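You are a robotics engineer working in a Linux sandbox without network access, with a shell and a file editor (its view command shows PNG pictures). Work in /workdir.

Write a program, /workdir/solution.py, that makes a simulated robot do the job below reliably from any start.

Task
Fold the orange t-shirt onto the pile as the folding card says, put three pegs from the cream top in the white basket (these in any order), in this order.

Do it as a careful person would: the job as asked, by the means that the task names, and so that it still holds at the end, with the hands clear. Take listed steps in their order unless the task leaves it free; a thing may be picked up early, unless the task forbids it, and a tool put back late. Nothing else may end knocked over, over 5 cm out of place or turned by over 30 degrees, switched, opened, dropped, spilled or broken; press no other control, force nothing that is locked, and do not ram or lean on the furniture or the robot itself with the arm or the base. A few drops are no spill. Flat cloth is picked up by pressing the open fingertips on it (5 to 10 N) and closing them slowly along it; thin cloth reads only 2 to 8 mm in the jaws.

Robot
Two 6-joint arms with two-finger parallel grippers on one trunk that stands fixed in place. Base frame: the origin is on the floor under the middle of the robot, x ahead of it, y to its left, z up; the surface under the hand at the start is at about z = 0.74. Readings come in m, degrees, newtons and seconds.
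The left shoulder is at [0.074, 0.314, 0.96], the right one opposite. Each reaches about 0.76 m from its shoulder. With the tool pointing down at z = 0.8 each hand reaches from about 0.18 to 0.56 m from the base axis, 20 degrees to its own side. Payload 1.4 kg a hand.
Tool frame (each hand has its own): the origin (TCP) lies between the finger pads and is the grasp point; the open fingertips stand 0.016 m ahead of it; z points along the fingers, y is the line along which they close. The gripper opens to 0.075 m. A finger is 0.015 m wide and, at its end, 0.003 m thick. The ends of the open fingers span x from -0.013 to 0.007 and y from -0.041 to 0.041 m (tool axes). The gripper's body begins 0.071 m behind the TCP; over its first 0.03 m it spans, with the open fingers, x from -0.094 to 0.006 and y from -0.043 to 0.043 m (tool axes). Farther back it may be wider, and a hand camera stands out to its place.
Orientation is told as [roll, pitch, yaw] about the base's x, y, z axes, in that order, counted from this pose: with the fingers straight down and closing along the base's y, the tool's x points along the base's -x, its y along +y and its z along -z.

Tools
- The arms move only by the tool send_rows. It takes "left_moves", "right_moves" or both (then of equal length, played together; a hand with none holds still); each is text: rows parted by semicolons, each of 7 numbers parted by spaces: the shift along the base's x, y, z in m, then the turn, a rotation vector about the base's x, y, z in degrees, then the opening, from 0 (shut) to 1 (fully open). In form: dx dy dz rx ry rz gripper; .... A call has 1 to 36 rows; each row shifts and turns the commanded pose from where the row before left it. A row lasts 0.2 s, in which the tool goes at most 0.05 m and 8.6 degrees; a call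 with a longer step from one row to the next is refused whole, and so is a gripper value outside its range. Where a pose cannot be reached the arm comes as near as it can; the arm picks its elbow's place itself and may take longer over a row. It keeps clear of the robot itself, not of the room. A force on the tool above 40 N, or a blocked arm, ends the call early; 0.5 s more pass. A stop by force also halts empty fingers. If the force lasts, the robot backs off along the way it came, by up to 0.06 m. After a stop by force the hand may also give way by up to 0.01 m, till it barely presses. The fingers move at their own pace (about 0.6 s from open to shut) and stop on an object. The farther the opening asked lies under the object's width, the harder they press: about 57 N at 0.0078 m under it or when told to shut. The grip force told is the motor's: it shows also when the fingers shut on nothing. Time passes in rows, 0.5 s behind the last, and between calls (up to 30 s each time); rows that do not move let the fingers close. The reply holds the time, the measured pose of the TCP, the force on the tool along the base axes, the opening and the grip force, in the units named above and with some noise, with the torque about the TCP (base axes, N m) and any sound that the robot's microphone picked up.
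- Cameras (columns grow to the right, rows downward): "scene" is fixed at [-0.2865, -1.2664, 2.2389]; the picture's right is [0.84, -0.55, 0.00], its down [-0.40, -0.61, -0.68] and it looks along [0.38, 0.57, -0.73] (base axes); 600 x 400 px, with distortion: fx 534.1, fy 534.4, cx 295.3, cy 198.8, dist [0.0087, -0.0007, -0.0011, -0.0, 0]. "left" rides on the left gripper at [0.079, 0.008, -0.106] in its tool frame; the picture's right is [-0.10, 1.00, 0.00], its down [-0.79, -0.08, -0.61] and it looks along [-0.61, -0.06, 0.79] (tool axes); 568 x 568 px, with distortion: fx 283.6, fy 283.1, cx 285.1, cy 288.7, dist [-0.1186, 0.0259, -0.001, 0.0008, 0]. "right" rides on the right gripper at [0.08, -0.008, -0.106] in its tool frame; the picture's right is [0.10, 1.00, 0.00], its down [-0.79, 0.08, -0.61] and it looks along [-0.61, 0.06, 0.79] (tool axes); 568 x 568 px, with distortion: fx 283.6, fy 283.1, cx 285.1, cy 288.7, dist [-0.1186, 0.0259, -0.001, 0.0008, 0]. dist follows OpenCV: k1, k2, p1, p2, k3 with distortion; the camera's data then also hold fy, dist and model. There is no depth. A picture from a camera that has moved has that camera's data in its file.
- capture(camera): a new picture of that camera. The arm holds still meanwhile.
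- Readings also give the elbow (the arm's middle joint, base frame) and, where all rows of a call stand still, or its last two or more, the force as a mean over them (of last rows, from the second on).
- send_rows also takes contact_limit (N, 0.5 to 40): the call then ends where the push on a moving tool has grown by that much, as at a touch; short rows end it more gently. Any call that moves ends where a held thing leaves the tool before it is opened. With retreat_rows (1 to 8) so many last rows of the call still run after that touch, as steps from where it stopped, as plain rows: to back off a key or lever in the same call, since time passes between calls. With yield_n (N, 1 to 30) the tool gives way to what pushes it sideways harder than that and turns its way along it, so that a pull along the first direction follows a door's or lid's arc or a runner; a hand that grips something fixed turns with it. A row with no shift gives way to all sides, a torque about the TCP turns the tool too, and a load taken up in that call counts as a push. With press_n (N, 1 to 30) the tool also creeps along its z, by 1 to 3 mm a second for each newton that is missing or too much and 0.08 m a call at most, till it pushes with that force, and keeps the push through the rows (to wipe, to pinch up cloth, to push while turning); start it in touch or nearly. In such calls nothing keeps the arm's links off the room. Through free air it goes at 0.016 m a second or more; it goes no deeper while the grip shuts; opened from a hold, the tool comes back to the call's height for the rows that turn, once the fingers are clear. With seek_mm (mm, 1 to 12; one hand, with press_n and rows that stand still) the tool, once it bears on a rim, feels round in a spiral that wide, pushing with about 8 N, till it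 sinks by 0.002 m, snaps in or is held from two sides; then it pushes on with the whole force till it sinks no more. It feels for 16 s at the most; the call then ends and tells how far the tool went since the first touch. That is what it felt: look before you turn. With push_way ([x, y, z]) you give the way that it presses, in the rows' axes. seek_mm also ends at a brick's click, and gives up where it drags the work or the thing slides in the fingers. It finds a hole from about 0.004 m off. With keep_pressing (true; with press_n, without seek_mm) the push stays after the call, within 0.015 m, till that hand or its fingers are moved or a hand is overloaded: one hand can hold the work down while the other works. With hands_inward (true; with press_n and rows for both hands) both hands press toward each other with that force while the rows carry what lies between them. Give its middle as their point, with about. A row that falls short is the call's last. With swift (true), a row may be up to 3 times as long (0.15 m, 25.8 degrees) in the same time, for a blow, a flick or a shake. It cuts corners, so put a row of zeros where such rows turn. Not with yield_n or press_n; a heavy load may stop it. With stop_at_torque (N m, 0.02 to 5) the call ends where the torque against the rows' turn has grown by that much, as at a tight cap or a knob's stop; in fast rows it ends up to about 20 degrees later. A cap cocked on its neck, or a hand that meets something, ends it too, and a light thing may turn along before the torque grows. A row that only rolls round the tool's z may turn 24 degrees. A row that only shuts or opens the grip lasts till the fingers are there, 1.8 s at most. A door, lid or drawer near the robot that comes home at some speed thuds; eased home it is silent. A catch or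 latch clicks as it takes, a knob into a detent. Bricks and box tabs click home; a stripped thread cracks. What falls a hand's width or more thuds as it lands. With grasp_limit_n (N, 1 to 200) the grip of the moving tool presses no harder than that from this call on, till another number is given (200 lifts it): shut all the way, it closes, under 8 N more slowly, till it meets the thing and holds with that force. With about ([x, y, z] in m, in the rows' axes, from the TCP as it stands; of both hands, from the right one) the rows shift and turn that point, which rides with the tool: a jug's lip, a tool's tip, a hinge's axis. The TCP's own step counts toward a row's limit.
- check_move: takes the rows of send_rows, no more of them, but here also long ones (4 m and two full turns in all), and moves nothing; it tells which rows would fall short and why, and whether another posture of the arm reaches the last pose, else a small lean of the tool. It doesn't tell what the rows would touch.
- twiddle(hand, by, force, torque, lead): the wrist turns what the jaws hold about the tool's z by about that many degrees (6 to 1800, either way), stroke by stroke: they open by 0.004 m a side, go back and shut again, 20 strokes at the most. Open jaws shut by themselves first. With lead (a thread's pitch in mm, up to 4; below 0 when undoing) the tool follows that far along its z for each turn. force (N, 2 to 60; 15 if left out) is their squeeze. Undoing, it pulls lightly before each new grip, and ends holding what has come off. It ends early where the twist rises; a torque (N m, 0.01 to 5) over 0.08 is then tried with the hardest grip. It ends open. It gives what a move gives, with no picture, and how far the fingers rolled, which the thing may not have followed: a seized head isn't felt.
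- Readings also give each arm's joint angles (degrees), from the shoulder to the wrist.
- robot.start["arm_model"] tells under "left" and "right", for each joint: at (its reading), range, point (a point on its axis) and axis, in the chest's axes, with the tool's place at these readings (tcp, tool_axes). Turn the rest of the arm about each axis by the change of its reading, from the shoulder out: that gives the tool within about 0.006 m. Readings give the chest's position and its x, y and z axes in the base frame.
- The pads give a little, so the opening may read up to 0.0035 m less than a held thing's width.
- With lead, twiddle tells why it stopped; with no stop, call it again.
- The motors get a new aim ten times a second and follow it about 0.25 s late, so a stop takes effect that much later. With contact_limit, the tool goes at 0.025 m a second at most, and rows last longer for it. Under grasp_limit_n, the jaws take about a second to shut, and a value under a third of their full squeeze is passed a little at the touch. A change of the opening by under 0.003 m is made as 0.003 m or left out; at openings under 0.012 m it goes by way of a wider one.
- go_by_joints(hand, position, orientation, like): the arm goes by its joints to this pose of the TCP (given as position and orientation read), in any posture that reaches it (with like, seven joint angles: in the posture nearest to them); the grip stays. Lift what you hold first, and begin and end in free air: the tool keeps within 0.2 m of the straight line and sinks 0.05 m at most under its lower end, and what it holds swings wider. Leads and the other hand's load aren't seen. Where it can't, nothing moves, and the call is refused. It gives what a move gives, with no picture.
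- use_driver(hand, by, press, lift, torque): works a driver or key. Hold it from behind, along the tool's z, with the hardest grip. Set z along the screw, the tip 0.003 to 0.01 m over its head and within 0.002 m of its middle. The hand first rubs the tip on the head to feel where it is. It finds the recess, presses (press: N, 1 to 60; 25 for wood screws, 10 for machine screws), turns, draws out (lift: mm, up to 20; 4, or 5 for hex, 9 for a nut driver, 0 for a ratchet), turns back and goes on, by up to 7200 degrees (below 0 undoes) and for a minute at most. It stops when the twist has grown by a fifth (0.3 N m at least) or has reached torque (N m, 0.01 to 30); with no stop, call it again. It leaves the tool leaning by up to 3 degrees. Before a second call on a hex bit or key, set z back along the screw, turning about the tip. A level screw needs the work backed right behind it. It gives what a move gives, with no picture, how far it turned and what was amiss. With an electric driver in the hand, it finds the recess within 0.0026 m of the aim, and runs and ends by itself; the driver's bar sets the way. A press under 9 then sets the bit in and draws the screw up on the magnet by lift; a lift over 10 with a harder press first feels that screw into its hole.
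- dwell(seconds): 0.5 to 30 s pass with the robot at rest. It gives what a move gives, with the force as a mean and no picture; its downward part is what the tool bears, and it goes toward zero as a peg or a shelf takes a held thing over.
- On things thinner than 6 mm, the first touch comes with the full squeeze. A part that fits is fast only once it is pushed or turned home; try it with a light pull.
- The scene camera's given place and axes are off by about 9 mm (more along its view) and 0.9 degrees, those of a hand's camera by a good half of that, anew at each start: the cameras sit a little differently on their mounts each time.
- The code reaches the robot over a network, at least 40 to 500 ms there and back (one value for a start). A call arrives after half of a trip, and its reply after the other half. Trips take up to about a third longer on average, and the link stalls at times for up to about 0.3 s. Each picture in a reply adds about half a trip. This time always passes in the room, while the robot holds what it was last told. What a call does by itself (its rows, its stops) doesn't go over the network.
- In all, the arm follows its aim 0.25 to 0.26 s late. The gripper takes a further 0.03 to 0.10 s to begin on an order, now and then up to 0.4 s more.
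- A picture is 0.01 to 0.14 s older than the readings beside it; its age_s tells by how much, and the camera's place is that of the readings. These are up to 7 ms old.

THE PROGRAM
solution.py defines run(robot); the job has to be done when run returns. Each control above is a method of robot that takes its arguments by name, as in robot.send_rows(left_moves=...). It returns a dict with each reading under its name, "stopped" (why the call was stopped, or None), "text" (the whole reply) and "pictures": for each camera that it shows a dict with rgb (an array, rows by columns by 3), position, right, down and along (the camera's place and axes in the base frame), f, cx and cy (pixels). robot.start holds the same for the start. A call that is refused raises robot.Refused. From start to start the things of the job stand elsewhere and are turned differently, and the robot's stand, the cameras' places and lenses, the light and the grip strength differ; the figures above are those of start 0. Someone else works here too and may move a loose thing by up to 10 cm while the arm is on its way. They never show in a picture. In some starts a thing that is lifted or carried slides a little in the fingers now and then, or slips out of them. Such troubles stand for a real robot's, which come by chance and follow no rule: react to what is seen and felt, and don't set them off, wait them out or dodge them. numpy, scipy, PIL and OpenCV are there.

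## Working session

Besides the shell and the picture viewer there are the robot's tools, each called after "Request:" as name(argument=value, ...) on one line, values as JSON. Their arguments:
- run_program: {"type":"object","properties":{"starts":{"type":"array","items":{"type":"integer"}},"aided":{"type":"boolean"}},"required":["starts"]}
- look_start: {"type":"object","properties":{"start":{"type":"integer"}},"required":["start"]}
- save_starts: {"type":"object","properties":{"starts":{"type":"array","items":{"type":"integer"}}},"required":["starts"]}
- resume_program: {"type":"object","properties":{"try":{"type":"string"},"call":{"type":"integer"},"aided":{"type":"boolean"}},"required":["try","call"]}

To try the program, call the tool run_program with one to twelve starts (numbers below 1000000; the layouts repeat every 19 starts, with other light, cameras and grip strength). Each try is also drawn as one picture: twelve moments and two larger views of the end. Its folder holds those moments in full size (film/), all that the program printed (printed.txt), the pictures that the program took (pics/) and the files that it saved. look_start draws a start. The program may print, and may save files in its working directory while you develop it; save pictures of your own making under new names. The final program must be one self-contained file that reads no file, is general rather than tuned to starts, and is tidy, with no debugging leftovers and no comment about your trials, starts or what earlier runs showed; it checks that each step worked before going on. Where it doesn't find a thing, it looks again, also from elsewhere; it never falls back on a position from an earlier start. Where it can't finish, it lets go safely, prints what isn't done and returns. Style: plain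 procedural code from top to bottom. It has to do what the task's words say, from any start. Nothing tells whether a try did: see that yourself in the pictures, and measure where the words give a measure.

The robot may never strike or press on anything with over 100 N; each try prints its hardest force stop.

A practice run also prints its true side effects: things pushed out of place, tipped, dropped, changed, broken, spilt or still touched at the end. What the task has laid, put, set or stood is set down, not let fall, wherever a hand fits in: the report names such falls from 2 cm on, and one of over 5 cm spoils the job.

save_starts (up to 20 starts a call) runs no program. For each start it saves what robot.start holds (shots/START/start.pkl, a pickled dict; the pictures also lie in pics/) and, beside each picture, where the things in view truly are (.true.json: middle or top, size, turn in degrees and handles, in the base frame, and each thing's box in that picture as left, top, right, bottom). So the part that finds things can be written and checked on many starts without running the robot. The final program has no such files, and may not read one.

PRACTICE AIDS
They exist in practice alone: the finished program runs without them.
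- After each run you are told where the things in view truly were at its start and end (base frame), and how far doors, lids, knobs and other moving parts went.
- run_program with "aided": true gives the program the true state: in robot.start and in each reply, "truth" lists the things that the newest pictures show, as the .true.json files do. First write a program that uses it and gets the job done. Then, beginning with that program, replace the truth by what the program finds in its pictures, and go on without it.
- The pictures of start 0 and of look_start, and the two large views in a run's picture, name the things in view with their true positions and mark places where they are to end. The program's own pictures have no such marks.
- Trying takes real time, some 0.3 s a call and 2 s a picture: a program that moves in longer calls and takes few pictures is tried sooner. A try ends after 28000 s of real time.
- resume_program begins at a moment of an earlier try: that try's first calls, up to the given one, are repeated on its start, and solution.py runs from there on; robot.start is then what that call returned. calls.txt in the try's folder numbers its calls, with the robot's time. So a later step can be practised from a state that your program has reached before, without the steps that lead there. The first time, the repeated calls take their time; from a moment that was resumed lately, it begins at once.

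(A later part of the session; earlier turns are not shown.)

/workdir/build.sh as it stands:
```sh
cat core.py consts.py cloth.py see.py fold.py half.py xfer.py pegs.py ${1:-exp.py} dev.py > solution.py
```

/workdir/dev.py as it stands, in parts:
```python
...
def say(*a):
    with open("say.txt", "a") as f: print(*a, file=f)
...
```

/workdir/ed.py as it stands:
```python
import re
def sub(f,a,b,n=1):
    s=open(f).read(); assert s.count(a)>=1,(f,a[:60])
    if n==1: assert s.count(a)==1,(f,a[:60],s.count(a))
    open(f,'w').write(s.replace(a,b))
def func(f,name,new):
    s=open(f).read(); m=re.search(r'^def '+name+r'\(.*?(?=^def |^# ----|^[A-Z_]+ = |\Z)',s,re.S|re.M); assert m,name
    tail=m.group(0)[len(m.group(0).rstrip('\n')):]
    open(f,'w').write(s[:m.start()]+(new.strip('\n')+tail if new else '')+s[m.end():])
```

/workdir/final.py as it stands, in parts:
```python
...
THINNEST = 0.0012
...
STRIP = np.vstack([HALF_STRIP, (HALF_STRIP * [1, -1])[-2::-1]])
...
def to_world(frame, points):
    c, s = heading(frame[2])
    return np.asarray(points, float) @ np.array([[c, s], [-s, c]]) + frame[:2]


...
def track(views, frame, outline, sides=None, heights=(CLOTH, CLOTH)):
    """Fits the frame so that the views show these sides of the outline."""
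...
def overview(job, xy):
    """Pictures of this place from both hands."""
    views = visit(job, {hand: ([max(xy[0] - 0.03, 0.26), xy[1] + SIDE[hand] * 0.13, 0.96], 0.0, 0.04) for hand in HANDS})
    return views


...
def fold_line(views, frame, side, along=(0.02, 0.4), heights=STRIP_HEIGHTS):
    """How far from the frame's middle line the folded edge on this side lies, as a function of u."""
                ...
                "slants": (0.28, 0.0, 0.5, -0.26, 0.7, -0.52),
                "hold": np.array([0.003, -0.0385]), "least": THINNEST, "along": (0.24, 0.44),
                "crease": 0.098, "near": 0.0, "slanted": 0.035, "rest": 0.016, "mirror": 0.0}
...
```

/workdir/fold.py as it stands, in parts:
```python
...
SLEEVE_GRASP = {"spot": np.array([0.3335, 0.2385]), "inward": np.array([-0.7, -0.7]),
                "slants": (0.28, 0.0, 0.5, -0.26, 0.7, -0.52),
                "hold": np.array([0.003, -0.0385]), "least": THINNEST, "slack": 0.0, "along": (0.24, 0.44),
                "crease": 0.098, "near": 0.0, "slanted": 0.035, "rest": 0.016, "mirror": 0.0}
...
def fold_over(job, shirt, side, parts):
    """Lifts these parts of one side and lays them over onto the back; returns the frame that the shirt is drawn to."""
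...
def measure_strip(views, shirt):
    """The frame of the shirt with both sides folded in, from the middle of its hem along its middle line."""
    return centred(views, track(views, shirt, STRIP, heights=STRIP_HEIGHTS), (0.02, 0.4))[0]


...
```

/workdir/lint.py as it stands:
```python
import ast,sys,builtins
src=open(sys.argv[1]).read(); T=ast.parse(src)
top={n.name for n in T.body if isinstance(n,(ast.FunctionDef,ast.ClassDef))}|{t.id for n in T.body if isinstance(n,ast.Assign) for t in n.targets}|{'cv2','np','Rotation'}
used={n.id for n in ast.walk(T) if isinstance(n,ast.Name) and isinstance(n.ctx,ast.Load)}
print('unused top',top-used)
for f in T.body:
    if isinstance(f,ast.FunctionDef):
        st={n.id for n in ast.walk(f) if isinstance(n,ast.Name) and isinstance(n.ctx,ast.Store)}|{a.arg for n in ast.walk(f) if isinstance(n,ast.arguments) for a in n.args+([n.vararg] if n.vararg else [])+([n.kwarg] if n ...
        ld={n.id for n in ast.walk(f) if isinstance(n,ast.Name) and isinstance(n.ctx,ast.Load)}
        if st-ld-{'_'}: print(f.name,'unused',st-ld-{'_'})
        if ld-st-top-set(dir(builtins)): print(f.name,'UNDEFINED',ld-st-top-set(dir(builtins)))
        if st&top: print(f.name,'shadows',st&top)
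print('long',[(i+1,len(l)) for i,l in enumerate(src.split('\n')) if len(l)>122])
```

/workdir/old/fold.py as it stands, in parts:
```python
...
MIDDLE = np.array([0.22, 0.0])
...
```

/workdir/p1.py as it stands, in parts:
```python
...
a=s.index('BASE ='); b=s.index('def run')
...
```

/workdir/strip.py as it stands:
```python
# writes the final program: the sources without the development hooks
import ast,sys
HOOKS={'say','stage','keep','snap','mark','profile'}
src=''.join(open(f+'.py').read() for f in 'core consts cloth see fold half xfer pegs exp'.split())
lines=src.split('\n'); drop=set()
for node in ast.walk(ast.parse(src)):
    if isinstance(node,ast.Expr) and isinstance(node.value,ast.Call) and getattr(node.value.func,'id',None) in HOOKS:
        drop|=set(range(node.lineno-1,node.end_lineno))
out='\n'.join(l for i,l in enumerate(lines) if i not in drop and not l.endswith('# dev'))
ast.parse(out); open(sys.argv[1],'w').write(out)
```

View /workdir/v/a.png

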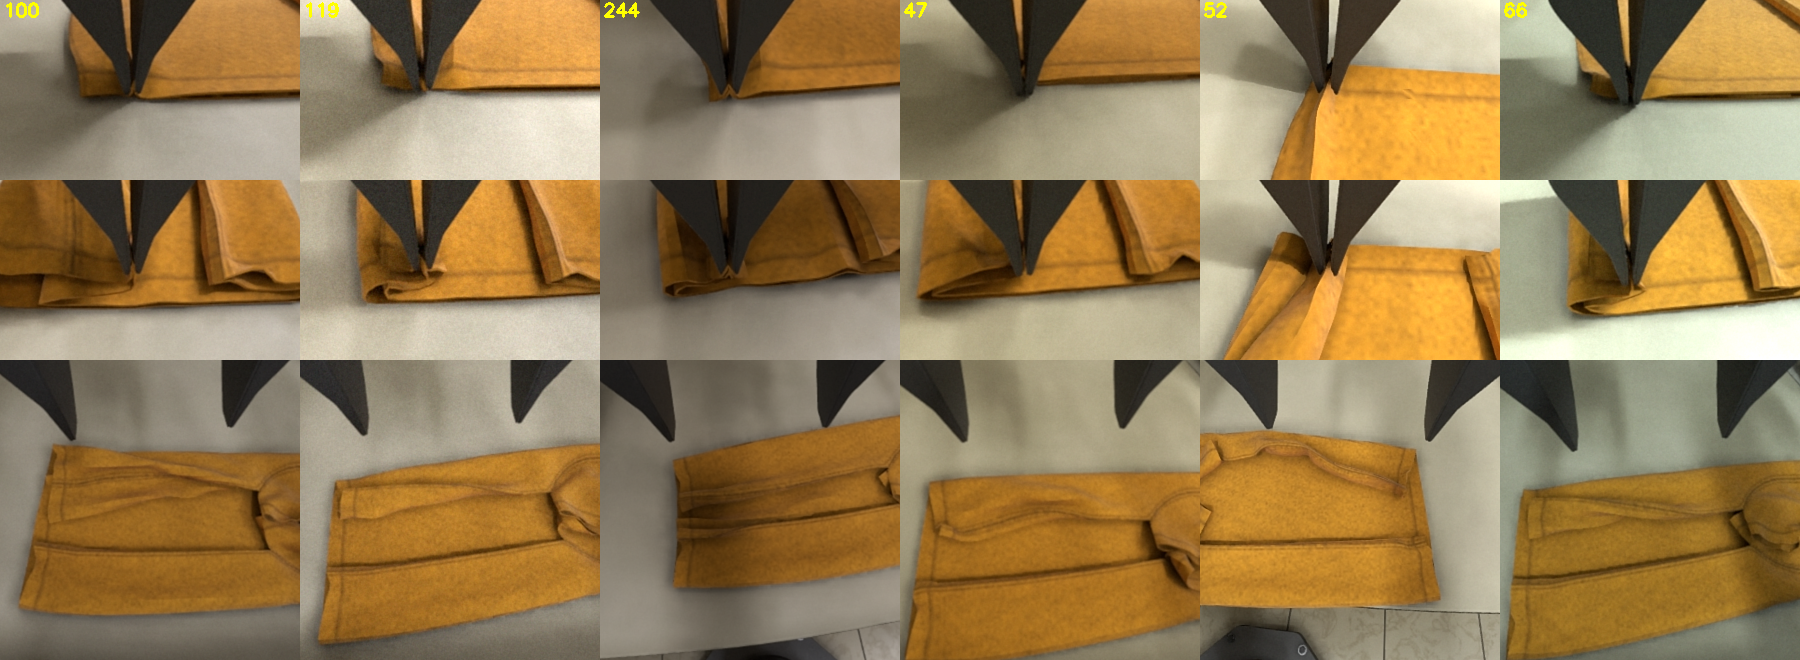

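```bash
cd /workdir && for r in runs/039*; do echo $r; grep -vE "^  #" $r/say.txt | grep -E "NEAR|STRIP|strip|pinch|end" | cut -c1-170; done; cat > sf2.py <<'E'
import sys,pickle,cv2,numpy as np
rows=[]
for r in sys.argv[1:]:
    S=pickle.load(open(r+'/shots.pkl','rb')); V=[v for t,v in S if t not in('pinched','carried')][-2:]
    im=np.hstack([v['rgb'][::-1,::-1,::-1][230:530,60:530] for v in V]).copy(); cv2.putText(im,r.split('start')[-1],(3,16),0,.6,(0,255,255),2); rows.append(im)
cv2.imwrite('v/a.png',np.hstack([np.vstack(rows[:3]),np.vstack(rows[3:])]))
E
python3 sf2.py runs/039*
```

```text
runs/039_start100
pinched [0.0029, 0.0017] [49.8, 42.1] l [ 6.7 -2.1 -0.8] rot [-1.6  0.1  0.8] r [-0.8 -0.1 -0.9] rot [ 1.   0.3 -0.8]
end l [ 1.2 -3.2  2.3] rot [-0.3 -0.2  0.7] r [ 4.3 -1.5  2.5] rot [-0.   0.2  0.3]
NEAR [0.0781 0.1049]
pinched [0.0019, 0.0024] [50.9, 50.1] l [-1.1  3.2 -0.2] rot [-1.1  0.4  0.9] r [3.4 1.6 1.6] rot [ 0.6 -0.2 -0.5]
pinched [0.0019] [50.2] l [ 3.1  1.2 -0.4] rot [-0.6  0.8 -0.1]
MARK pinch call 60
end l [ 0.7 -2.8  2.6] rot [ 0.2 -0.5 -0.2] r [-3.6  2.9 -1.4] rot [-0.7 -0.1  0.3]
runs/039_start119
pinched [0.0027, 0.0018] [49.7, 50.6] l [ 5.8 -0.5 -0.9] rot [-1.6 -0.2  0.8] r [-5.1  0.7 -0.6] rot [1.6 0.3 0. ]
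end l [ 1.2 -2.2  2.2] rot [-0.5 -0.2  0.3] r [0.8 1.1 0.6] rot [0.1 0.4 0.1]
NEAR [0.0873 0.0985]
pinched [0.0018, 0.0021] [48.5, 50.1] l [-0.8  2.7 -0.5] rot [-0.9  0.4  0.8] r [4.6 2.4 0.2] rot [ 0.9 -0.3  0.1]
pinched [0.0033] [40.0] l [ 3.4 -0.4 -0.8] rot [-0.9  0.3 -0.1]
MARK pinch call 58
end l [ 1.4 -2.4  4.6] rot [-0.1 -0.9 -0.6] r [-3.3  3.9 -0.9] rot [-0.9 -0.  -0.2]
runs/039_start244
pinched [0.0028, 0.0025] [57.8, 57.9] l [4.  0.9 0.3] rot [-1.3  0.3 -0. ] r [ 4.5 -0.1 -1.4] rot [-0.8 -0.3 -0.4]
end l [ 4.7 -3.   4.2] rot [-1.1 -0.5  0.2] r [ 4.  -1.5  5.5] rot [-0.3 -0.1  0.4]
NEAR [0.076  0.0999]
pinched [0.003, 0.0028] [57.8, 57.8] l [-2.  -0.1  1.1] rot [0.2 0.3 0.4] r [-1.9 -1.  -0.4] rot [ 0.3  0.5 -0.5]
MARK pinch call 47
end l [-2.5  2.3  1. ] rot [ 0.7  0.4 -0.1] r [-0.2  1.7 -1. ] rot [-0.4 -0.7  0.2]
runs/039_start47
pinched [0.0031, 0.0017] [53.7, 59.6] l [ 5.7 -0.7  0.5] rot [-1.2  0.   0.3] r [-1.6 -0.8 -1.3] rot [ 1.5  0.9 -1. ]
end l [ 3.4 -1.5  0.2] rot [-0.6 -0.4  0.5] r [ 8.4 -4.7  1.2] rot [-0.6 -0.1 -0. ]
NEAR [0.0873 0.0899]
pinched [0.002, 0.002] [60.7, 49.5] l [-7.   1.3 -1.3] rot [ 1.1  0.8 -0.1] r [ 3.5  1.8 -0.2] rot [ 0.5 -0.5 -0.4]
pinched [0.002] [56.4] l [ 8.8  3.4 -1.5] rot [-2.   1.1  0.9]
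MARK pinch call 52
end l [-2.4 -2.3  3.7] rot [ 0.3 -0.8 -0.3] r [-1.3  2.9 -3.2] rot [-0.7 -0.2 -0.6]
runs/039_start52
pinched [0.0027, 0.0022] [48.7, 59.8] l [ 5.7 -0.2 -0.3] rot [-0.9 -0.3  0.4] r [ 6.1  1.4 -0.8] rot [-1.3 -0.   0.2]
end l [ 2.9 -1.5  2.1] rot [-0.1 -0.1  0.2] r [ 4.8 -0.3  3.1] rot [-1.1 -0.1  0.3]
NEAR [0.083  0.0927]
pinched [0.0015, 0.003] [59.9, 47.3] l [-8.4 -1.4 -5.4] rot [ 1.6  0.7 -1. ] r [-1.1  1.4 -0.8] rot [ 0.2 -0.3  0.4]
MARK pinch call 47
end l [-1.3 -0.1 -0. ] rot [ 0.4 -0.4 -0.1] r [-1.1  1.9  2.5] rot [ 0.3  0.3 -0.4]
pinched [0.0022] [59.9] l [-8.2 -1.1 -4.8] rot [ 1.2  1.  -0.5]
MARK pinch call 59
end l [-3.3 -1.3 -2.5] rot [ 0.6 -0.2 -0.4]
runs/039_start66
pinched [0.0031, 0.0022] [59.7, 60.1] l [ 5.   0.4 -0.1] rot [-1.7  0.1  0.2] r [-1.  -0.4 -0.5] rot [ 1.2  0.5 -0.8]
end l [-2.   0.   1.3] rot [-0.6 -0.1  0.4] r [ 2.4 -2.2  0.8] rot [-0.   0.2  0.2]
NEAR [0.0887 0.0918]
pinched [0.0017, 0.0017] [59.3, 53.1] l [-4.   3.7 -0.6] rot [0.2 1.1 0.6] r [3.8 1.2 1.2] rot [ 1.3 -0.6  0. ]
pinched [0.0028] [60.3] l [-0.4  5.  -2.1] rot [-0.5  0.9  0.3]
MARK pinch call 52
end l [-1.2 -0.9  4.6] rot [ 0.1 -1.1 -0.3] r [-5.2  4.2 -0.9] rot [-0.6 -0.1 -0.1]
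```

View /workdir/v/a.png

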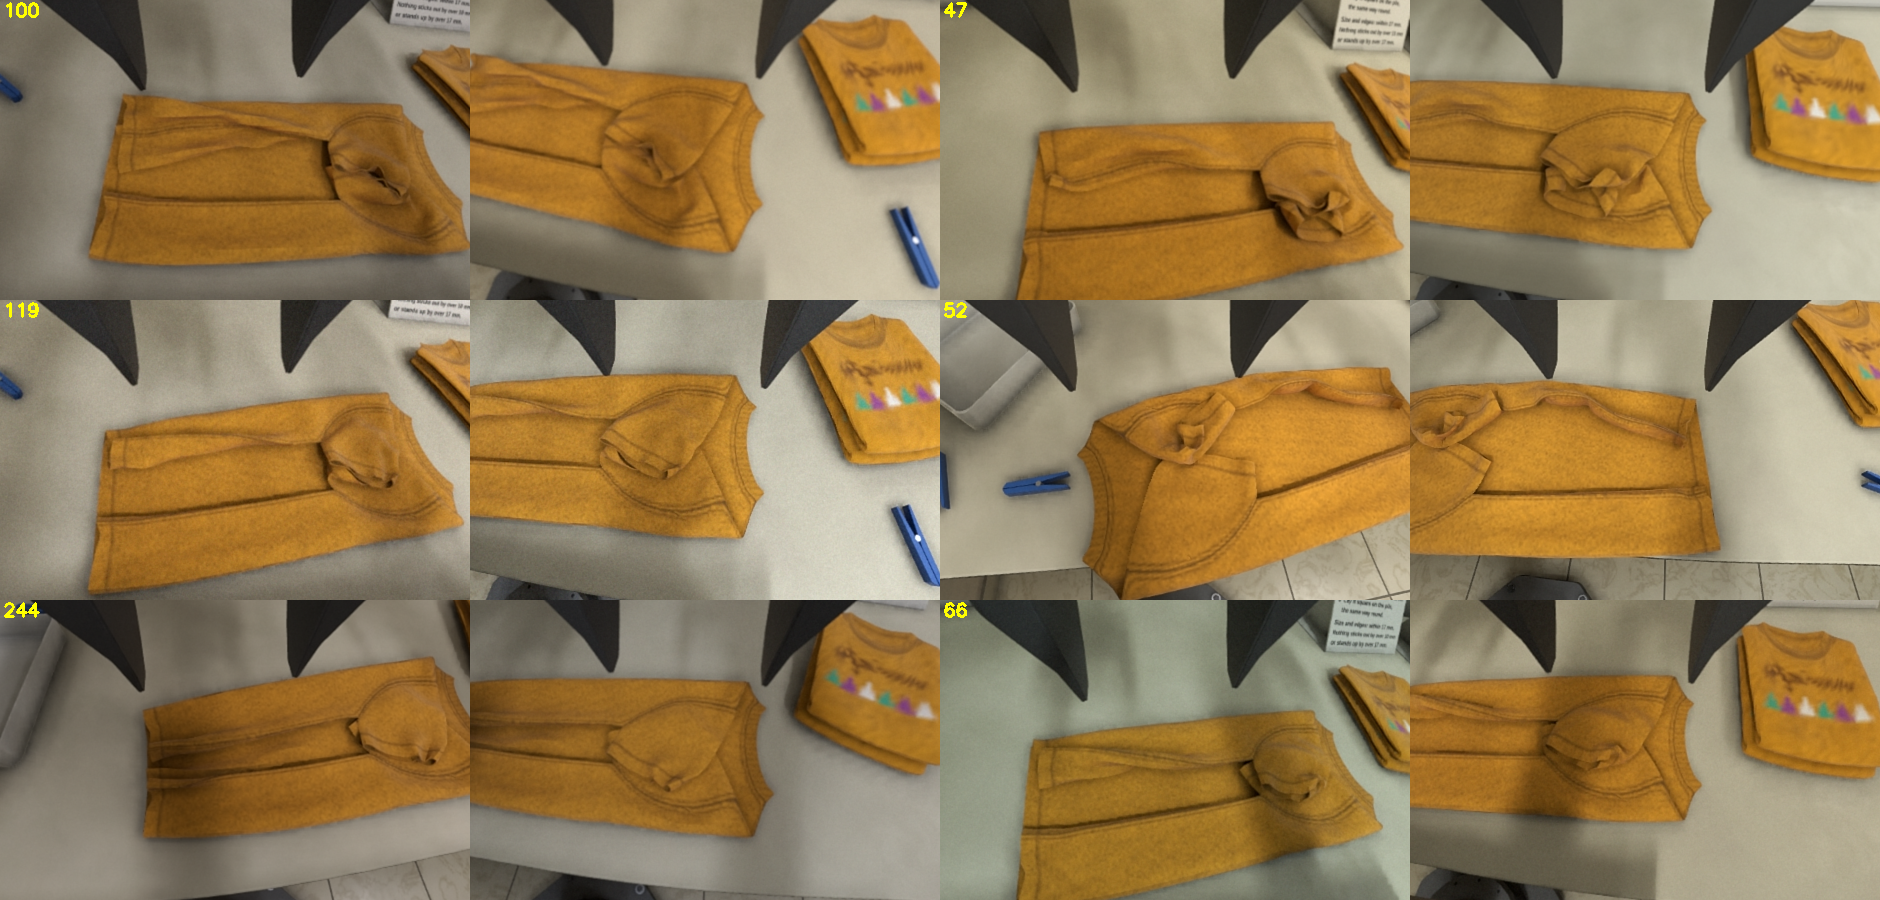

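```bash
cd /workdir && sed -n '/#45 /,$p' runs/039_start52/say.txt | cut -c1-260; python3 - <<'E'
import pickle,glob,numpy as np
out=[]
for f in sorted(glob.glob('runs/*/log.pkl')):
    run=f.split('/')[1]
    if int(run[:3])<20 or int(run[:3]) in (27,28): continue
    L=pickle.load(open(f,'rb'))
    s0=[t for t in L[0][2].get('truth') or [] if t['name']=='orange t-shirt']
    if not s0 or s0[0].get('lies_open',0)<.95: continue
    s0=s0[0]; sl='right' if np.mean([c[1] for c in s0['own_corners'][:2]])>s0['centre'][1] else 'left'
    ev=[]; w=None; groups=0
    for i,(n,kw,r) in enumerate(L[:75]):
        if n!='send_rows': continue
        if kw.get('grasp_limit_n') in (50,200) and sl+'_moves' in kw: w=[r[sl+'_width'],r[sl+'_gripper_force']]
        elif w and sl+'_moves' in kw:
            if r[sl+'_width']<.008 and len(kw[sl+'_moves'].split(';'))>8: ev.append(f"{1000*w[0]:.1f}/{w[1]:.0f}>{1000*r[sl+'_width']:.1f}"+('!' if r['stopped'] else ''))
            else: ev.append(f"({1000*w[0]:.1f})")
            w=None
    out.append(f"{run[:3]} {run[9:]:>3} {sl[0]} "+' '.join(ev[:3]))
for i in range(0,len(out),3): print(' | '.join(o.ljust(52) for o in out[i:i+3]))
E
```

```text
  #45 send_rows [] t=67.8 wall=285 stop=None | l [0.6053, 0.0265, 0.79] F[-9.0, 2.7, 0.3] w0.0365 0.1 | r [0.5326, -0.3157, 0.7795] F[-0.6, -0.1, 2.1] w0.0357 0.0
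above l [-0.7  1.4  2.8] rot [-1.1  0.5  0.2] r [-0.7 -0.8  5. ] rot [-0.1 -0.1  0.3]
  #46 send_rows [] t=69.5 wall=296 stop=None | l [0.6048, 0.0258, 0.7636] F[0.1, 0.4, 9.3] w0.0365 0.2 | r [0.5331, -0.3139, 0.7556] F[0.8, -1.9, 10.1] w0.0355 0.0
down l [-1.8  1.5 -5.7] rot [-0.2  1.2 -0.3] r [-0.3  1.3 -0.9] rot [ 0.  -0.4  0.4]
  #47 send_rows ['grasp_limit_n'] t=71.1 wall=316 stop=None | l [0.5985, 0.0228, 0.7633] F[2.6, 0.2, 9.8] w0.0015 59.9 | r [0.5322, -0.3136, 0.7553] F[-1.8, 0.1, 10.4] w0.003 47.3
pinched [0.0015, 0.003] [59.9, 47.3] l [-8.4 -1.4 -5.4] rot [ 1.6  0.7 -1. ] r [-1.1  1.4 -0.8] rot [ 0.2 -0.3  0.4]
MARK pinch call 47
SLACK left 0.0015 0.0 [0.3324 0.2301] [0.3335 0.2385]
SLACK right 0.003 0.0 [0.0144 0.1514] [0.013  0.1525]
  #49 send_rows [] t=73.7 wall=354 stop=stopped in row 5 (left hand): the held thing left the tool; the commanded pose is now the measured one | l [0.5677, 0.0172, 0.8185] F[-0.5, 0.1, 0.1] w0.0 45.7 | r [0.5166, -0.3131, 0.7788] F[-0.1, -0.4, 0.4] w0.003 46.9
  #50 send_rows [] t=76.7 wall=383 stop=None | l [0.3705, 0.0017, 0.7752] F[-3.7, 4.7, 0.5] w0.0 45.3 | r [0.4399, -0.3161, 0.7659] F[0.8, 0.1, 2.6] w0.003 46.6
end l [-1.3 -0.1 -0. ] rot [ 0.4 -0.4 -0.1] r [-1.1  1.9  2.5] rot [ 0.3  0.3 -0.4]
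  #52 send_rows [] t=79.2 wall=408 stop=None | l [0.3238, -0.0007, 0.8158] F[0.3, -0.9, -1.3] w0.022 0.0 | r [0.3961, -0.3181, 0.8077] F[0.3, 0.4, -2.4] w0.022 0.1
  #53 send_rows [] t=82.7 wall=418 stop=None | l [0.3457, 0.0189, 0.9751] F[-0.6, 0.8, -1.9] w0.075 0.1 | r [0.3515, -0.2418, 0.9751] F[0.0, -0.9, -2.7] w0.075 0.1
unfolded left 674
unfolded right 0
  #56 send_rows [] t=85.9 wall=424 stop=None | r [0.2863, -0.4753, 0.9926] F[-0.3, 0.8, -2.5] w0.075 0.1
grasp left 0.0 0.5 lean 37 yaw -61
  #57 send_rows [] t=89.1 wall=428 stop=None | l [0.5866, -0.025, 0.7921] F[-8.7, 4.4, 0.6] w0.036 0.0
above l [1.5 1.7 4.3] rot [-0.9  0.   0.1]
  #58 send_rows [] t=90.8 wall=435 stop=None | l [0.5832, -0.0254, 0.7647] F[-0.3, 1.5, 7.8] w0.036 0.1
down l [-2.9  2.  -5.7] rot [-0.3  1.1 -0.1]
  #59 send_rows ['grasp_limit_n'] t=92.6 wall=450 stop=None | l [0.578, -0.0277, 0.7646] F[-5.5, 1.8, 8.9] w0.0022 59.9
pinched [0.0022] [59.9] l [-8.2 -1.1 -4.8] rot [ 1.2  1.  -0.5]
MARK pinch call 59
SLACK left 0.0022 0.0 [0.2989 0.2083] [0.3    0.2165]
  #60 send_rows [] t=96.3 wall=484 stop=None | l [0.4093, -0.0374, 0.7734] F[-2.8, 3.0, 0.5] w0.0022 59.8
end l [-3.3 -1.3 -2.5] rot [ 0.6 -0.2 -0.4]
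  #61 send_rows [] t=98.5 wall=501 stop=None | l [0.3628, -0.0356, 0.8129] F[-0.5, 1.1, -2.0] w0.0222 0.0
  #62 send_rows [] t=101.2 wall=510 stop=None | l [0.3442, 0.0151, 0.9766] F[-0.4, 0.7, -0.2] w0.075 0.1 | r [0.3481, -0.2471, 0.9752] F[-4.3, -0.9, -1.7] w0.075 0.1
unfolded left 0
unfolded right 0
  line 1 (0.02, 0.4) 143
  line -1 (0.02, 0.4) 170
WIDTH [0.1924 0.2111] [-0.0105 -0.0098]
MARK far call 64
020  20 l 2.2/51>2.2 (0.0) 2.4/47>2.4                | 020  24 r 2.2/15>2.2 2.2/50>2.2 (2.0)                | 020  26 r 2.2/56>2.2 2.9/56>2.6 (0.0)               
020  29 l 2.4/50>2.2 1.8/50>1.6 2.8/50>2.8           | 020  31 l 2.6/50>2.6 2.0/54>2.0 (0.0)                | 020  42 l 2.0/56>2.0 2.3/56>2.3 2.7/56>2.7          
021  43 r 3.5/6>2.0 2.0/48>2.0                       | 021  45 r 2.0/56>2.0 2.3/56>2.3 3.3/56>3.2           | 021  47 r 2.0/46>2.0 2.0/60>2.0 (0.0)               
021  48 l 2.7/50>2.7 1.9/50>1.6 2.7/50>2.7           | 021  51 l 2.8/48>2.8 1.7/56>1.7 (0.0)                | 021  54 r 2.4/58>2.0 1.5/58>1.5 3.2/58>3.1          
022  21 l 2.8/49>2.8 1.8/51>1.8 4.6/51>4.6           | 022  28 r 2.9/56>2.9 2.1/60>2.0 3.2/60>3.2           | 022  32 l 2.3/52>2.0 2.0/60>1.7 4.6/59>4.6          
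022  50 l 2.2/55>2.2 1.8/55>1.8                      | 022  62 r 1.8/39>1.8 2.0/36>2.0 4.0/50>4.0           | 022  64 r 2.5/56>2.5 1.7/56>1.9 4.6/56>4.4          
023  21 l 2.1/51>1.8 1.8/51>1.8 3.5/6>2.1            | 023  28 r 2.1/50>2.0 2.1/52>2.1 3.1/58>3.1           | 023  32 l 2.3/57>2.3 2.0/56>2.0 2.6/60>2.6          
023  50 l 2.2/55>2.2 (1.1) 2.9/9>2.6                 | 023  62 r 2.0/34>2.0 2.3/39>2.3                      | 023  64 r 2.1/56>1.9 1.9/56>1.9 3.2/56>3.2          
024  19 l 3.0/57>3.0 2.6/57>2.6 5.6/51>5.6           | 024  22 r 2.2/42>2.2 2.0/53>2.0 4.2/53>4.1           | 024  26 r 2.2/56>2.2 2.9/56>2.9 5.1/47>5.1          
024  29 l 2.4/49>2.2 2.0/50>1.8 6.4/16>6.2           | 024  31 l 2.3/55>2.3 2.3/22>2.3 6.4/17>6.1           | 024  35 r 2.3/51>2.3 2.0/50>2.0 4.3/48>4.3          
025  39 l 2.0/51>2.0 2.0/51>1.7 3.4/51>3.4           | 025  52 l 2.2/47>2.0 (0.0) (0.0)                     | 025  55 l (3.5) 2.4/46>2.2 1.8/53>1.8               
025  59 l 2.1/51>2.1 (0.0) 1.8/45>1.6                | 025  66 r 2.8/60>2.8 1.7/61>1.7 3.9/51>3.6           | 025  81 r 2.0/50>2.0 2.0/46>2.0 3.9/50>3.9          
026  25 r 2.5/56>2.2 2.2/56>2.2 4.3/56>4.3           | 026  30 l 2.3/49>2.3 1.8/47>1.8 (6.5)                | 026  46 r (2.9) 2.2/44>2.2 1.8/55>1.8               
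026  53 r 2.4/47>2.2 1.6/41>1.4 (0.0)                | 026  70 l 2.9/51>2.9 1.8/47>1.8 5.8/57>5.8           | 026  71 l 2.3/60>2.3 (1.2) 1.8/60>1.8               
029 118 l 2.4/56>2.4 2.0/56>2.0 (3.2)                | 029 151 r 3.0/56>2.8 1.8/56>1.6 2.8/55>2.6           | 029  78 l 2.9/48>2.7 2.2/51>2.1 5.2/51>5.0          
029  89 l 2.1/46>2.1 1.8/60>1.8 5.7/52>5.7           | 029  90 l 2.5/60>2.4 1.9/60>1.8 4.8/50>4.7           | 029  91 r (2.2) 2.0/52>2.0 1.6/47>1.6               
030 100 r (2.6) 1.9/39>1.9 (3.1)                     | 030  77 l 2.2/51>2.2 2.2/51>1.9 (2.6)                | 030  83 r 2.1/56>2.1 2.6/56>2.6 (4.5)               
030  85 r 2.5/47>2.5 1.4/60>1.4 (0.0)                | 030  86 l 2.4/50>2.4 1.6/50>0.0! 2.8/50>2.6          | 030  88 l 2.6/56>2.6 1.7/56>1.7 3.8/55>3.8          
031 105 l (4.0) 2.8/35>2.8 1.6/50>1.8                | 031 109 l 2.3/60>2.3 1.9/48>1.9 4.2/60>4.2           | 031 110 r (2.3) 2.1/48>1.9 1.9/47>1.9               
031 119 r 2.1/50>1.8 2.1/50>2.1 (3.9)                | 031 137 l 2.2/56>2.2 2.2/56>2.2 4.7/56>4.7           | 031 170 r 3.0/56>3.0 1.9/56>1.9 5.7/52>5.4          
032 114 l 3.2/50>3.1 2.1/54>2.0 3.2/57>3.2           | 032 116 l (2.9) 2.6/51>2.4 1.9/51>1.9                | 032 117 r 1.9/53>1.9 1.9/47>1.9 (4.8)               
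032 120 r 2.4/51>2.4 2.1/55>2.1 5.1/56>4.8           | 032 130 r 2.1/57>2.1 1.7/50>1.7 (4.4)                | 032 138 r 1.6/50>1.6 2.0/50>2.0 (4.7)               
034 200 l 2.5/50>2.4 1.8/50>1.6 5.0/50>4.9           | 034 211 l 2.3/51>2.2 2.0/51>2.0 4.6/51>4.6           | 034 214 r 2.0/42>2.0 2.0/50>2.0 (3.6)               
034 215 r 2.5/56>2.5 2.1/55>2.1 4.2/46>4.2           | 034 222 l 2.0/59>2.0 1.7/59>1.7 5.3/60>5.0           | 034 226 l 2.5/53>2.5 1.8/53>1.8 4.1/53>4.1          
039 100 r (2.4) 1.7/42>1.7 2.4/50>2.2                | 039 119 r 1.8/51>1.8 2.1/50>1.8                      | 039 244 r 2.5/58>2.5 2.8/58>2.8                     
039  47 r 1.7/60>1.7 2.0/50>2.0                      | 039  52 l 2.7/49>2.7 1.5/60>0.0! 2.2/60>2.2          | 039  66 r 2.2/60>2.2 1.7/53>1.7                     
```

```bash
cd /workdir && cp old/fold_035.py fold.py && sed -n 120,132p fold.py && sed -n 186,200p fold.py && cat > exp_r.py <<'E'

def run(robot):
    global pinch
    n, job, extra = pickle.load(open("/workdir/runs/039_start52/mark_pinch.pkl", "rb"))
    job["robot"], job["reply"] = robot, robot.start
    shirt, side = extra["shirt"], extra["side"]
    pinch = lambda *a, **k: extra["places"]
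    spot = np.array([0.3, 0.2165])
    parts = {"left": dict(SLEEVE_GRASP, spot=spot, hold=SLEEVE_GRASP["hold"] + [0, MORE])}
    shirt = fold_over(job, shirt, side, parts)
    views = overview(job, to_world(shirt, MIDDLE))
    shirt = track(views, shirt, STRIP)
    say("LINES", fold_line(views, shirt, side)([0, .42]), fold_line(views, shirt, -side)([0, .42]))
    measure_strip(views, shirt)
MORE = 0.035
E
sh build.sh exp_r.py
```

```text
def unfolded_parts(views, shirt, side):
    """The parts of this side that still lie outside the crease, each with its outermost spot."""
    parts = {}
    for hand, part in flap_parts(shirt).items():
        points = grid(shirt, part["along"], sorted((side * 0.13, side * (part["spot"][1] + 0.02))), 0.004)
        votes = sum(sample(view, orange_votes(view), points, CLOTH + 0.005) for view in views)
        uv = to_frame(shirt, points[votes > 0.5]) * [1, side]
        say("unfolded", hand, len(uv))
        if len(uv) > 30:
            spot = uv[np.argmax(uv @ [-0.2 * (part is HEM_GRASP), 1])] + [0.01 * (part is HEM_GRASP), -0.014]
            parts[hand] = dict(part, spot=spot, inward=np.array([0.0, -1.0]))
    return parts

    holds = {hand: ([u, side * (near(u) - 0.03)], -SIDE[hand], 0.0) for hand, u in spots.items()}
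    slide(job, holds, frames_between(shirt, goal))
    stage("slid")
    shirt = track(overview(job, to_world(goal, MIDDLE)), goal, rest, flat_sides)
    say("SLID", (shirt - goal) * 1000)
    mark(job, "slid", shirt=shirt)
    stage("far")
    shirt, views = fold_side(job, shirt, -side, STRIP)
    strip = measure_strip(views, shirt)
    mark(job, "far", shirt=strip)
    return strip
```

Request:
resume_program(try="039_start52", call=59, aided=true)

```text
start 52: the program ran to its end; ended at 102 s after 5 calls; force stops 0; side effects: none; picture: runs/040_start52/film.png
truly, at the start (base frame, m): orange t-shirt middle [0.564, -0.179, 0.742], its own corners (two of the hem, then the upper outer ends) [[0.774, -0.372, 0.742], [0.448, -0.44, 0.742], [0.293, -0.118, 0.743], [0.787, -0.015, 0.743]], the middle of its top edge [0.522, 0.019, 0.742], 100% lying open; peg middle [0.351, -0.554, 0.746], turned 69.0 degrees; peg middle [0.375, 0.275, 0.746], turned -159.0 degrees; peg middle [0.361, 0.157, 0.746], turned -86.0 degrees; folded orange t-shirt middle [0.555, -0.605, 0.771], turned -76.0 degrees; folded orange t-shirt middle [0.554, -0.596, 0.75], turned -79.0 degrees; white basket middle [0.573, 0.258, 0.765], turned -124.0 degrees; blue scrap tray middle [0.38, -0.81, 0.751], turned -90.0 degrees
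truly, at the end (base frame, m): orange t-shirt middle [0.359, -0.102, 0.746], its own corners (two of the hem, then the upper outer ends) [[0.398, -0.306, 0.761], [0.344, -0.325, 0.751], [0.367, 0.005, 0.754], [0.353, -0.028, 0.767]], the middle of its top edge [0.336, 0.096, 0.742], 55% lying open; peg middle [0.351, -0.554, 0.746], turned 69.0 degrees; white basket top [0.572, 0.257, 0.744], turned -125.0 degrees; peg middle [0.375, 0.275, 0.746], turned -159.0 degrees; peg middle [0.361, 0.157, 0.746], turned -86.0 degrees; white basket middle [0.572, 0.257, 0.765], turned -125.0 degrees
```

```bash
cd /workdir && cp final.py solution.py; R=$(ls -d runs/* | tail -1); cut -c1-200 $R/say.txt; cat > sf3.py <<'E'
import sys,pickle,cv2,numpy as np
rows=[]
for r in sys.argv[1:]:
    S=pickle.load(open(r+'/shots.pkl','rb')); V=[v for t,v in S if t not in('pinched','carried')][-2:]
    im=np.hstack([v['rgb'][::-1,::-1,::-1][230:550,0:568] for v in V]).copy(); cv2.putText(im,r[5:],(3,16),0,.6,(0,255,255),2); rows.append(im)
cv2.imwrite('v/a.png',np.vstack(rows))
E
python3 sf3.py runs/039_start52 $R
```

```text
  #1 send_rows [] t=96.3 wall=363 stop=None | l [0.3753, -0.0382, 0.7733] F[-3.9, 5.2, 0.2] w0.0022 59.7
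end l [-1.6 -1.2 -2.3] rot [ 0.4 -0.3 -0.3]
  #2 send_rows [] t=98.5 wall=380 stop=None | l [0.3274, -0.0372, 0.8126] F[0.9, -0.9, -1.5] w0.0222 0.1
  #3 send_rows [] t=101.2 wall=390 stop=None | l [0.344, 0.016, 0.9755] F[0.2, -1.3, -2.2] w0.075 0.1 | r [0.348, -0.2472, 0.9751] F[-4.9, -1.1, -1.7] w0.075 0.0
  line -1.0 (0.02, 0.4) 176
  line 1.0 (0.02, 0.4) 143
LINES [0.111  0.0973] [0.0861 0.0943]
  line 1 (0.02, 0.4) 143
  line -1 (0.02, 0.4) 176
WIDTH [0.1968 0.1919] [-0.0113 -0.0019]
```

View /workdir/v/a.png

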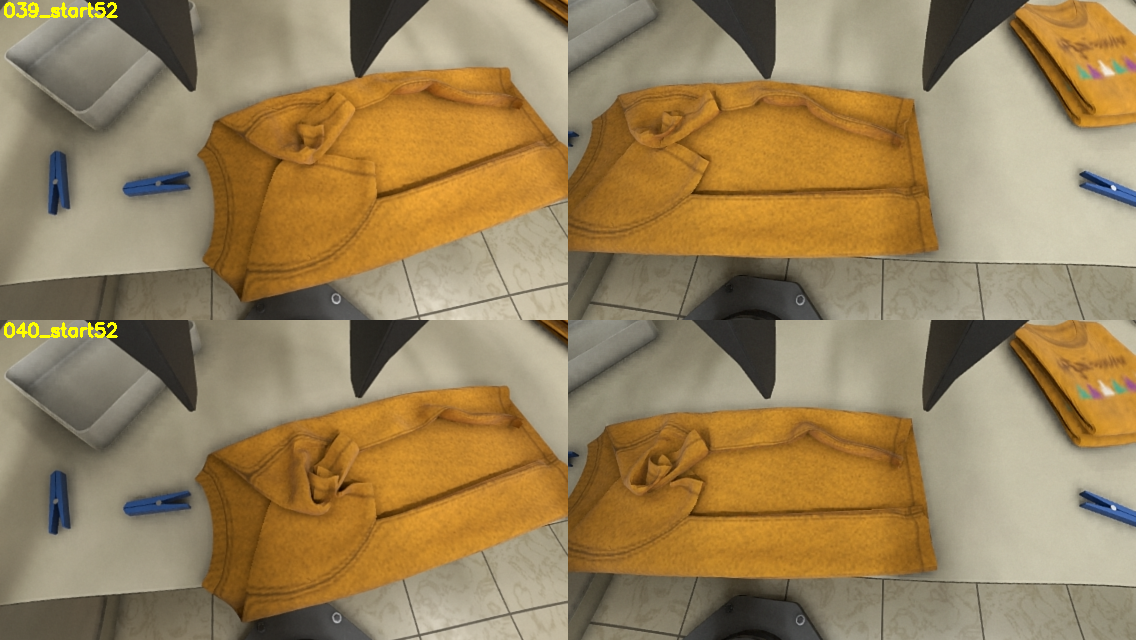

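```bash
cd /workdir && python3 - <<'E'
from ed import *
sub('fold.py','''    """The parts of this side that still lie outside the crease, each with its outermost spot."""''',
'''    """The parts of this side that still lie outside the crease, each with its outermost spot.

    A part that has been drawn in is slack, so it has to be carried farther than its spot suggests.
    """''')
sub('fold.py','''            parts[hand] = dict(part, spot=spot, inward=np.array([0.0, -1.0]))
''','''            slack = np.clip(1.5 * (part["spot"][1] - spot[1]), 0.0, 0.035)
            parts[hand] = dict(part, spot=spot, hold=part["hold"] + [0, slack], inward=np.array([0.0, -1.0]))
''')
sub('fold.py','''"least": THINNEST, "along"''','''"least": 0.00165, "along"''')
E
python3 strip.py final.py; python3 lint.py final.py; diff final.py old/final_035.py; cp final.py solution.py; for f in core cloth see fold half xfer pegs exp dev; do cp $f.py old/${f}_041.py; done; cp final.py old/final_041.py; timeout 400 python3 replay.py final.py runs/034_start226 runs/039_start52
```

```text
unused top {'run'}
long []
1096c1096
<                 "hold": np.array([0.003, -0.0385]), "least": 0.00165, "along": (0.24, 0.44),
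---
>                 "hold": np.array([0.003, -0.0385]), "least": THINNEST, "along": (0.24, 0.44),
1156,1159c1156
<     """The parts of this side that still lie outside the crease, each with its outermost spot.
< 
<     A part that has been drawn in is slack, so it has to be carried farther than its spot suggests.
<     """
---
>     """The parts of this side that still lie outside the crease, each with its outermost spot."""
1167,1168c1164
<             slack = np.clip(1.5 * (part["spot"][1] - spot[1]), 0.0, 0.035)
<             parts[hand] = dict(part, spot=spot, hold=part["hold"] + [0, slack], inward=np.array([0.0, -1.0]))
---
>             parts[hand] = dict(part, spot=spot, inward=np.array([0.0, -1.0]))
runs/034_start226 245 of 245 worst (np.float64(10.3), 116) a115fe65 cpu 20
  diverged at call 48 send_rows
runs/039_start52 48 of 64 worst (np.float64(16.2), 33) 0b4b85f3 cpu 4
```

Request:
run_program(starts=[230,233,238,239,241,245])

```text
start 230: the program ran to its end; ended at 633 s after 279 calls; force stops 0; side effects: none; picture: runs/041_start230/film.png
truly, at the start (base frame, m): orange t-shirt middle [0.465, -0.279, 0.742], its own corners (two of the hem, then the upper outer ends) [[0.622, -0.518, 0.742], [0.289, -0.503, 0.742], [0.218, -0.153, 0.743], [0.722, -0.175, 0.743]], the middle of its top edge [0.474, -0.076, 0.742], 100% lying open; peg middle [0.271, -0.639, 0.746], turned -20.0 degrees; white basket top [0.717, 0.04, 0.744], turned -107.0 degrees; peg middle [0.444, 0.275, 0.746], turned 43.0 degrees; peg middle [0.324, 0.097, 0.746], turned -136.0 degrees
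truly, at the end (base frame, m): orange t-shirt middle [0.471, -0.637, 0.798], its own corners (two of the hem, then the upper outer ends) [[0.592, -0.639, 0.812], [0.583, -0.718, 0.793], [0.487, -0.602, 0.8], [0.435, -0.618, 0.798]], the middle of its top edge [0.518, -0.572, 0.82], 26% lying open; peg middle [0.692, 0.094, 0.75], turned -20.0 degrees; white basket top [0.716, 0.04, 0.744], turned -108.0 degrees; peg middle [0.669, 0.054, 0.75], turned 158.0 degrees; peg middle [0.654, 0.009, 0.75], turned 153.0 degrees; folded orange t-shirt middle [0.468, -0.651, 0.771], turned -99.0 degrees; folded orange t-shirt middle [0.468, -0.662, 0.75], turned -101.0 degrees
Not done well: a part of the t-shirt sticks out from the pile.

start 233: the program ran to its end; ended at 553 s after 273 calls; force stops 1, the hardest at 40 N; side effects: none; picture: runs/041_start233/film.png
truly, at the start (base frame, m): orange t-shirt middle [0.465, -0.242, 0.742], its own corners (two of the hem, then the upper outer ends) [[0.309, -0.002, 0.742], [0.642, -0.018, 0.742], [0.711, -0.368, 0.743], [0.207, -0.344, 0.743]], the middle of its top edge [0.455, -0.444, 0.742], 100% lying open; peg middle [0.44, 0.153, 0.746], turned 57.0 degrees; white basket top [0.76, 0.244, 0.744], turned 2.0 degrees; peg middle [0.249, -0.604, 0.746], turned 11.0 degrees; peg middle [0.431, 0.439, 0.746], turned 162.0 degrees
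truly, at the end (base frame, m): orange t-shirt middle [0.457, -0.613, 0.794], its own corners (two of the hem, then the upper outer ends) [[0.56, -0.551, 0.795], [0.554, -0.624, 0.796], [0.473, -0.578, 0.792], [0.463, -0.628, 0.792]], the middle of its top edge [0.554, -0.608, 0.798], 26% lying open; peg middle [0.704, 0.25, 0.75], turned 176.0 degrees; white basket top [0.756, 0.243, 0.744], turned 2.0 degrees; peg middle [0.714, 0.289, 0.75], turned 2.0 degrees; peg middle [0.718, 0.199, 0.75], turned -6.0 degrees; folded orange t-shirt middle [0.457, -0.614, 0.771], turned -79.0 degrees; folded orange t-shirt middle [0.457, -0.606, 0.75], turned -82.0 degrees; blue scrap tray middle [0.28, -0.86, 0.751], turned -90.0 degrees

start 238: the program ran to its end; ended at 475 s after 257 calls; force stops 0; side effects: none; picture: runs/041_start238/film.png
truly, at the start (base frame, m): orange t-shirt middle [0.515, -0.229, 0.742], its own corners (two of the hem, then the upper outer ends) [[0.688, -0.456, 0.742], [0.355, -0.466, 0.742], [0.259, -0.122, 0.743], [0.764, -0.107, 0.743]], the middle of its top edge [0.509, -0.026, 0.742], 100% lying open; peg middle [0.279, -0.692, 0.746], turned 87.0 degrees; peg middle [0.364, 0.388, 0.746], turned 28.0 degrees; peg middle [0.338, 0.171, 0.746], turned 116.0 degrees; folded orange t-shirt middle [0.466, -0.611, 0.771], turned -64.0 degrees; folded orange t-shirt middle [0.463, -0.611, 0.75], turned -66.0 degrees; blue scrap tray middle [0.33, -0.86, 0.751], turned -90.0 degrees; new wheel middle [0.315, -0.995, 0.75], turned -90.0 degrees
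truly, at the end (base frame, m): orange t-shirt middle [0.47, -0.619, 0.792], its own corners (two of the hem, then the upper outer ends) [[0.565, -0.553, 0.795], [0.588, -0.627, 0.796], [0.478, -0.582, 0.795], [0.488, -0.633, 0.787]], the middle of its top edge [0.563, -0.582, 0.79], 28% lying open; peg middle [0.697, 0.261, 0.75], turned -2.0 degrees; white basket top [0.724, 0.258, 0.744], turned -6.0 degrees; peg middle [0.675, 0.225, 0.75], turned 150.0 degrees; peg middle [0.69, 0.279, 0.751], turned -175.0 degrees; folded orange t-shirt middle [0.475, -0.616, 0.771], turned -73.0 degrees; folded orange t-shirt middle [0.474, -0.609, 0.75], turned -76.0 degrees; blue scrap tray middle [0.33, -0.86, 0.751], turned -90.0 degrees

start 239: the program ran to its end; ended at 401 s after 233 calls; force stops 0; side effects: none; picture: runs/041_start239/film.png
truly, at the start (base frame, m): orange t-shirt middle [0.515, 0.071, 0.742], its own corners (two of the hem, then the upper outer ends) [[0.671, -0.168, 0.742], [0.338, -0.153, 0.742], [0.268, 0.198, 0.743], [0.773, 0.174, 0.743]], the middle of its top edge [0.525, 0.274, 0.742], 100% lying open; peg middle [0.447, 0.621, 0.746], turned -82.0 degrees; white basket top [0.514, 0.453, 0.744], turned -89.0 degrees; peg middle [0.529, -0.557, 0.746], turned -172.0 degrees; peg middle [0.279, 0.522, 0.746], turned -57.0 degrees; folded orange t-shirt middle [0.473, -0.306, 0.771], turned -101.0 degrees; folded orange t-shirt middle [0.471, -0.306, 0.75], turned -104.0 degrees; blue scrap tray middle [0.33, -0.56, 0.751], turned -90.0 degrees; folding card middle [0.753, -0.358, 0.881], turned -90.0 degrees; white basket middle [0.514, 0.453, 0.765], turned -89.0 degrees
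truly, at the end (base frame, m): orange t-shirt middle [0.471, -0.309, 0.793], its own corners (two of the hem, then the upper outer ends) [[0.589, -0.299, 0.794], [0.577, -0.358, 0.794], [0.474, -0.287, 0.796], [0.47, -0.316, 0.787]], the middle of its top edge [0.568, -0.305, 0.795], 27% lying open; peg middle [0.509, 0.448, 0.75], turned -161.0 degrees; white basket top [0.514, 0.453, 0.744], turned -89.0 degrees; peg middle [0.481, 0.486, 0.75], turned -132.0 degrees; peg middle [0.548, 0.411, 0.75], turned -166.0 degrees; folded orange t-shirt middle [0.475, -0.309, 0.771], turned -99.0 degrees; folded orange t-shirt middle [0.473, -0.312, 0.75], turned -102.0 degrees; blue scrap tray middle [0.33, -0.56, 0.751], turned -90.0 degrees; white basket middle [0.514, 0.453, 0.765], turned -89.0 degrees; new wheel middle [0.315, -0.695, 0.75], turned -90.0 degrees

start 241: the program ran to its end; ended at 456 s after 242 calls; force stops 0; side effects: none; picture: runs/041_start241/film.png
truly, at the start (base frame, m): orange t-shirt middle [0.464, -0.129, 0.742], its own corners (two of the hem, then the upper outer ends) [[0.66, -0.337, 0.742], [0.33, -0.381, 0.742], [0.199, -0.049, 0.743], [0.699, 0.018, 0.743]], the middle of its top edge [0.437, 0.072, 0.742], 100% lying open; peg middle [0.236, 0.353, 0.746], turned 96.0 degrees; white basket top [0.479, 0.278, 0.744], turned -71.0 degrees; peg middle [0.292, -0.524, 0.746], turned -60.0 degrees; peg middle [0.58, 0.479, 0.746], turned -53.0 degrees; folded orange t-shirt middle [0.474, -0.547, 0.771], turned -93.0 degrees; folded orange t-shirt middle [0.472, -0.546, 0.75], turned -95.0 degrees; white basket middle [0.479, 0.278, 0.765], turned -71.0 degrees; blue scrap tray middle [0.28, -0.76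, 0.751], turned -90.0 degrees
truly, at the end (base frame, m): orange t-shirt middle [0.466, -0.541, 0.792], its own corners (two of the hem, then the upper outer ends) [[0.572, -0.548, 0.796], [0.556, -0.592, 0.799], [0.509, -0.588, 0.792], [0.513, -0.537, 0.794]], the middle of its top edge [0.558, -0.555, 0.793], 27% lying open; peg middle [0.483, 0.288, 0.75], turned 177.0 degrees; white basket top [0.479, 0.282, 0.744], turned -71.0 degrees; peg middle [0.467, 0.336, 0.75], turned -177.0 degrees; peg middle [0.463, 0.239, 0.75], turned -11.0 degrees; folded orange t-shirt middle [0.471, -0.537, 0.771], turned -93.0 degrees; white basket middle [0.479, 0.282, 0.765], turned -71.0 degrees; folded orange t-shirt middle [0.469, -0.542, 0.75], turned -93.0 degrees; blue scrap tray middle [0.28, -0.76, 0.751], turned -90.0 degrees

start 245: the program ran to its end; ended at 452 s after 244 calls; force stops 0; side effects: none; picture: runs/041_start245/film.png
truly, at the start (base frame, m): orange t-shirt middle [0.514, -0.129, 0.742], its own corners (two of the hem, then the upper outer ends) [[0.705, -0.342, 0.742], [0.373, -0.377, 0.742], [0.251, -0.042, 0.743], [0.753, 0.012, 0.743]], the middle of its top edge [0.493, 0.072, 0.742], 100% lying open; peg middle [0.29, -0.518, 0.746], turned 142.0 degrees; white basket top [0.5, 0.258, 0.744], turned -73.0 degrees; peg middle [0.315, 0.261, 0.746], turned -73.0 degrees; peg middle [0.469, 0.472, 0.746], turned 2.0 degrees; folded orange t-shirt middle [0.499, -0.527, 0.771], turned -104.0 degrees; white basket middle [0.5, 0.258, 0.765], turned -73.0 degrees; folded orange t-shirt middle [0.497, -0.525, 0.75], turned -107.0 degrees; blue scrap tray middle [0.33, -0.76, 0.751], turned -90.0 degrees
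truly, at the end (base frame, m): orange t-shirt middle [0.489, -0.518, 0.792], its own corners (two of the hem, then the upper outer ends) [[0.598, -0.512, 0.791], [0.585, -0.577, 0.793], [0.524, -0.492, 0.794], [0.494, -0.552, 0.791]], the middle of its top edge [0.582, -0.548, 0.787], 29% lying open; peg middle [0.51, 0.267, 0.75], turned -5.0 degrees; white basket top [0.501, 0.259, 0.744], turned -73.0 degrees; peg middle [0.488, 0.22, 0.75], turned 168.0 degrees; peg middle [0.526, 0.314, 0.75], turned -179.0 degrees; folded orange t-shirt middle [0.495, -0.51, 0.771], turned -107.0 degrees; folded orange t-shirt middle [0.499, -0.488, 0.75], turned -106.0 degrees; white basket middle [0.501, 0.259, 0.765], turned -73.0 degrees; blue scrap tray middle [0.33, -0.76, 0.751], turned -90.0 degrees
```

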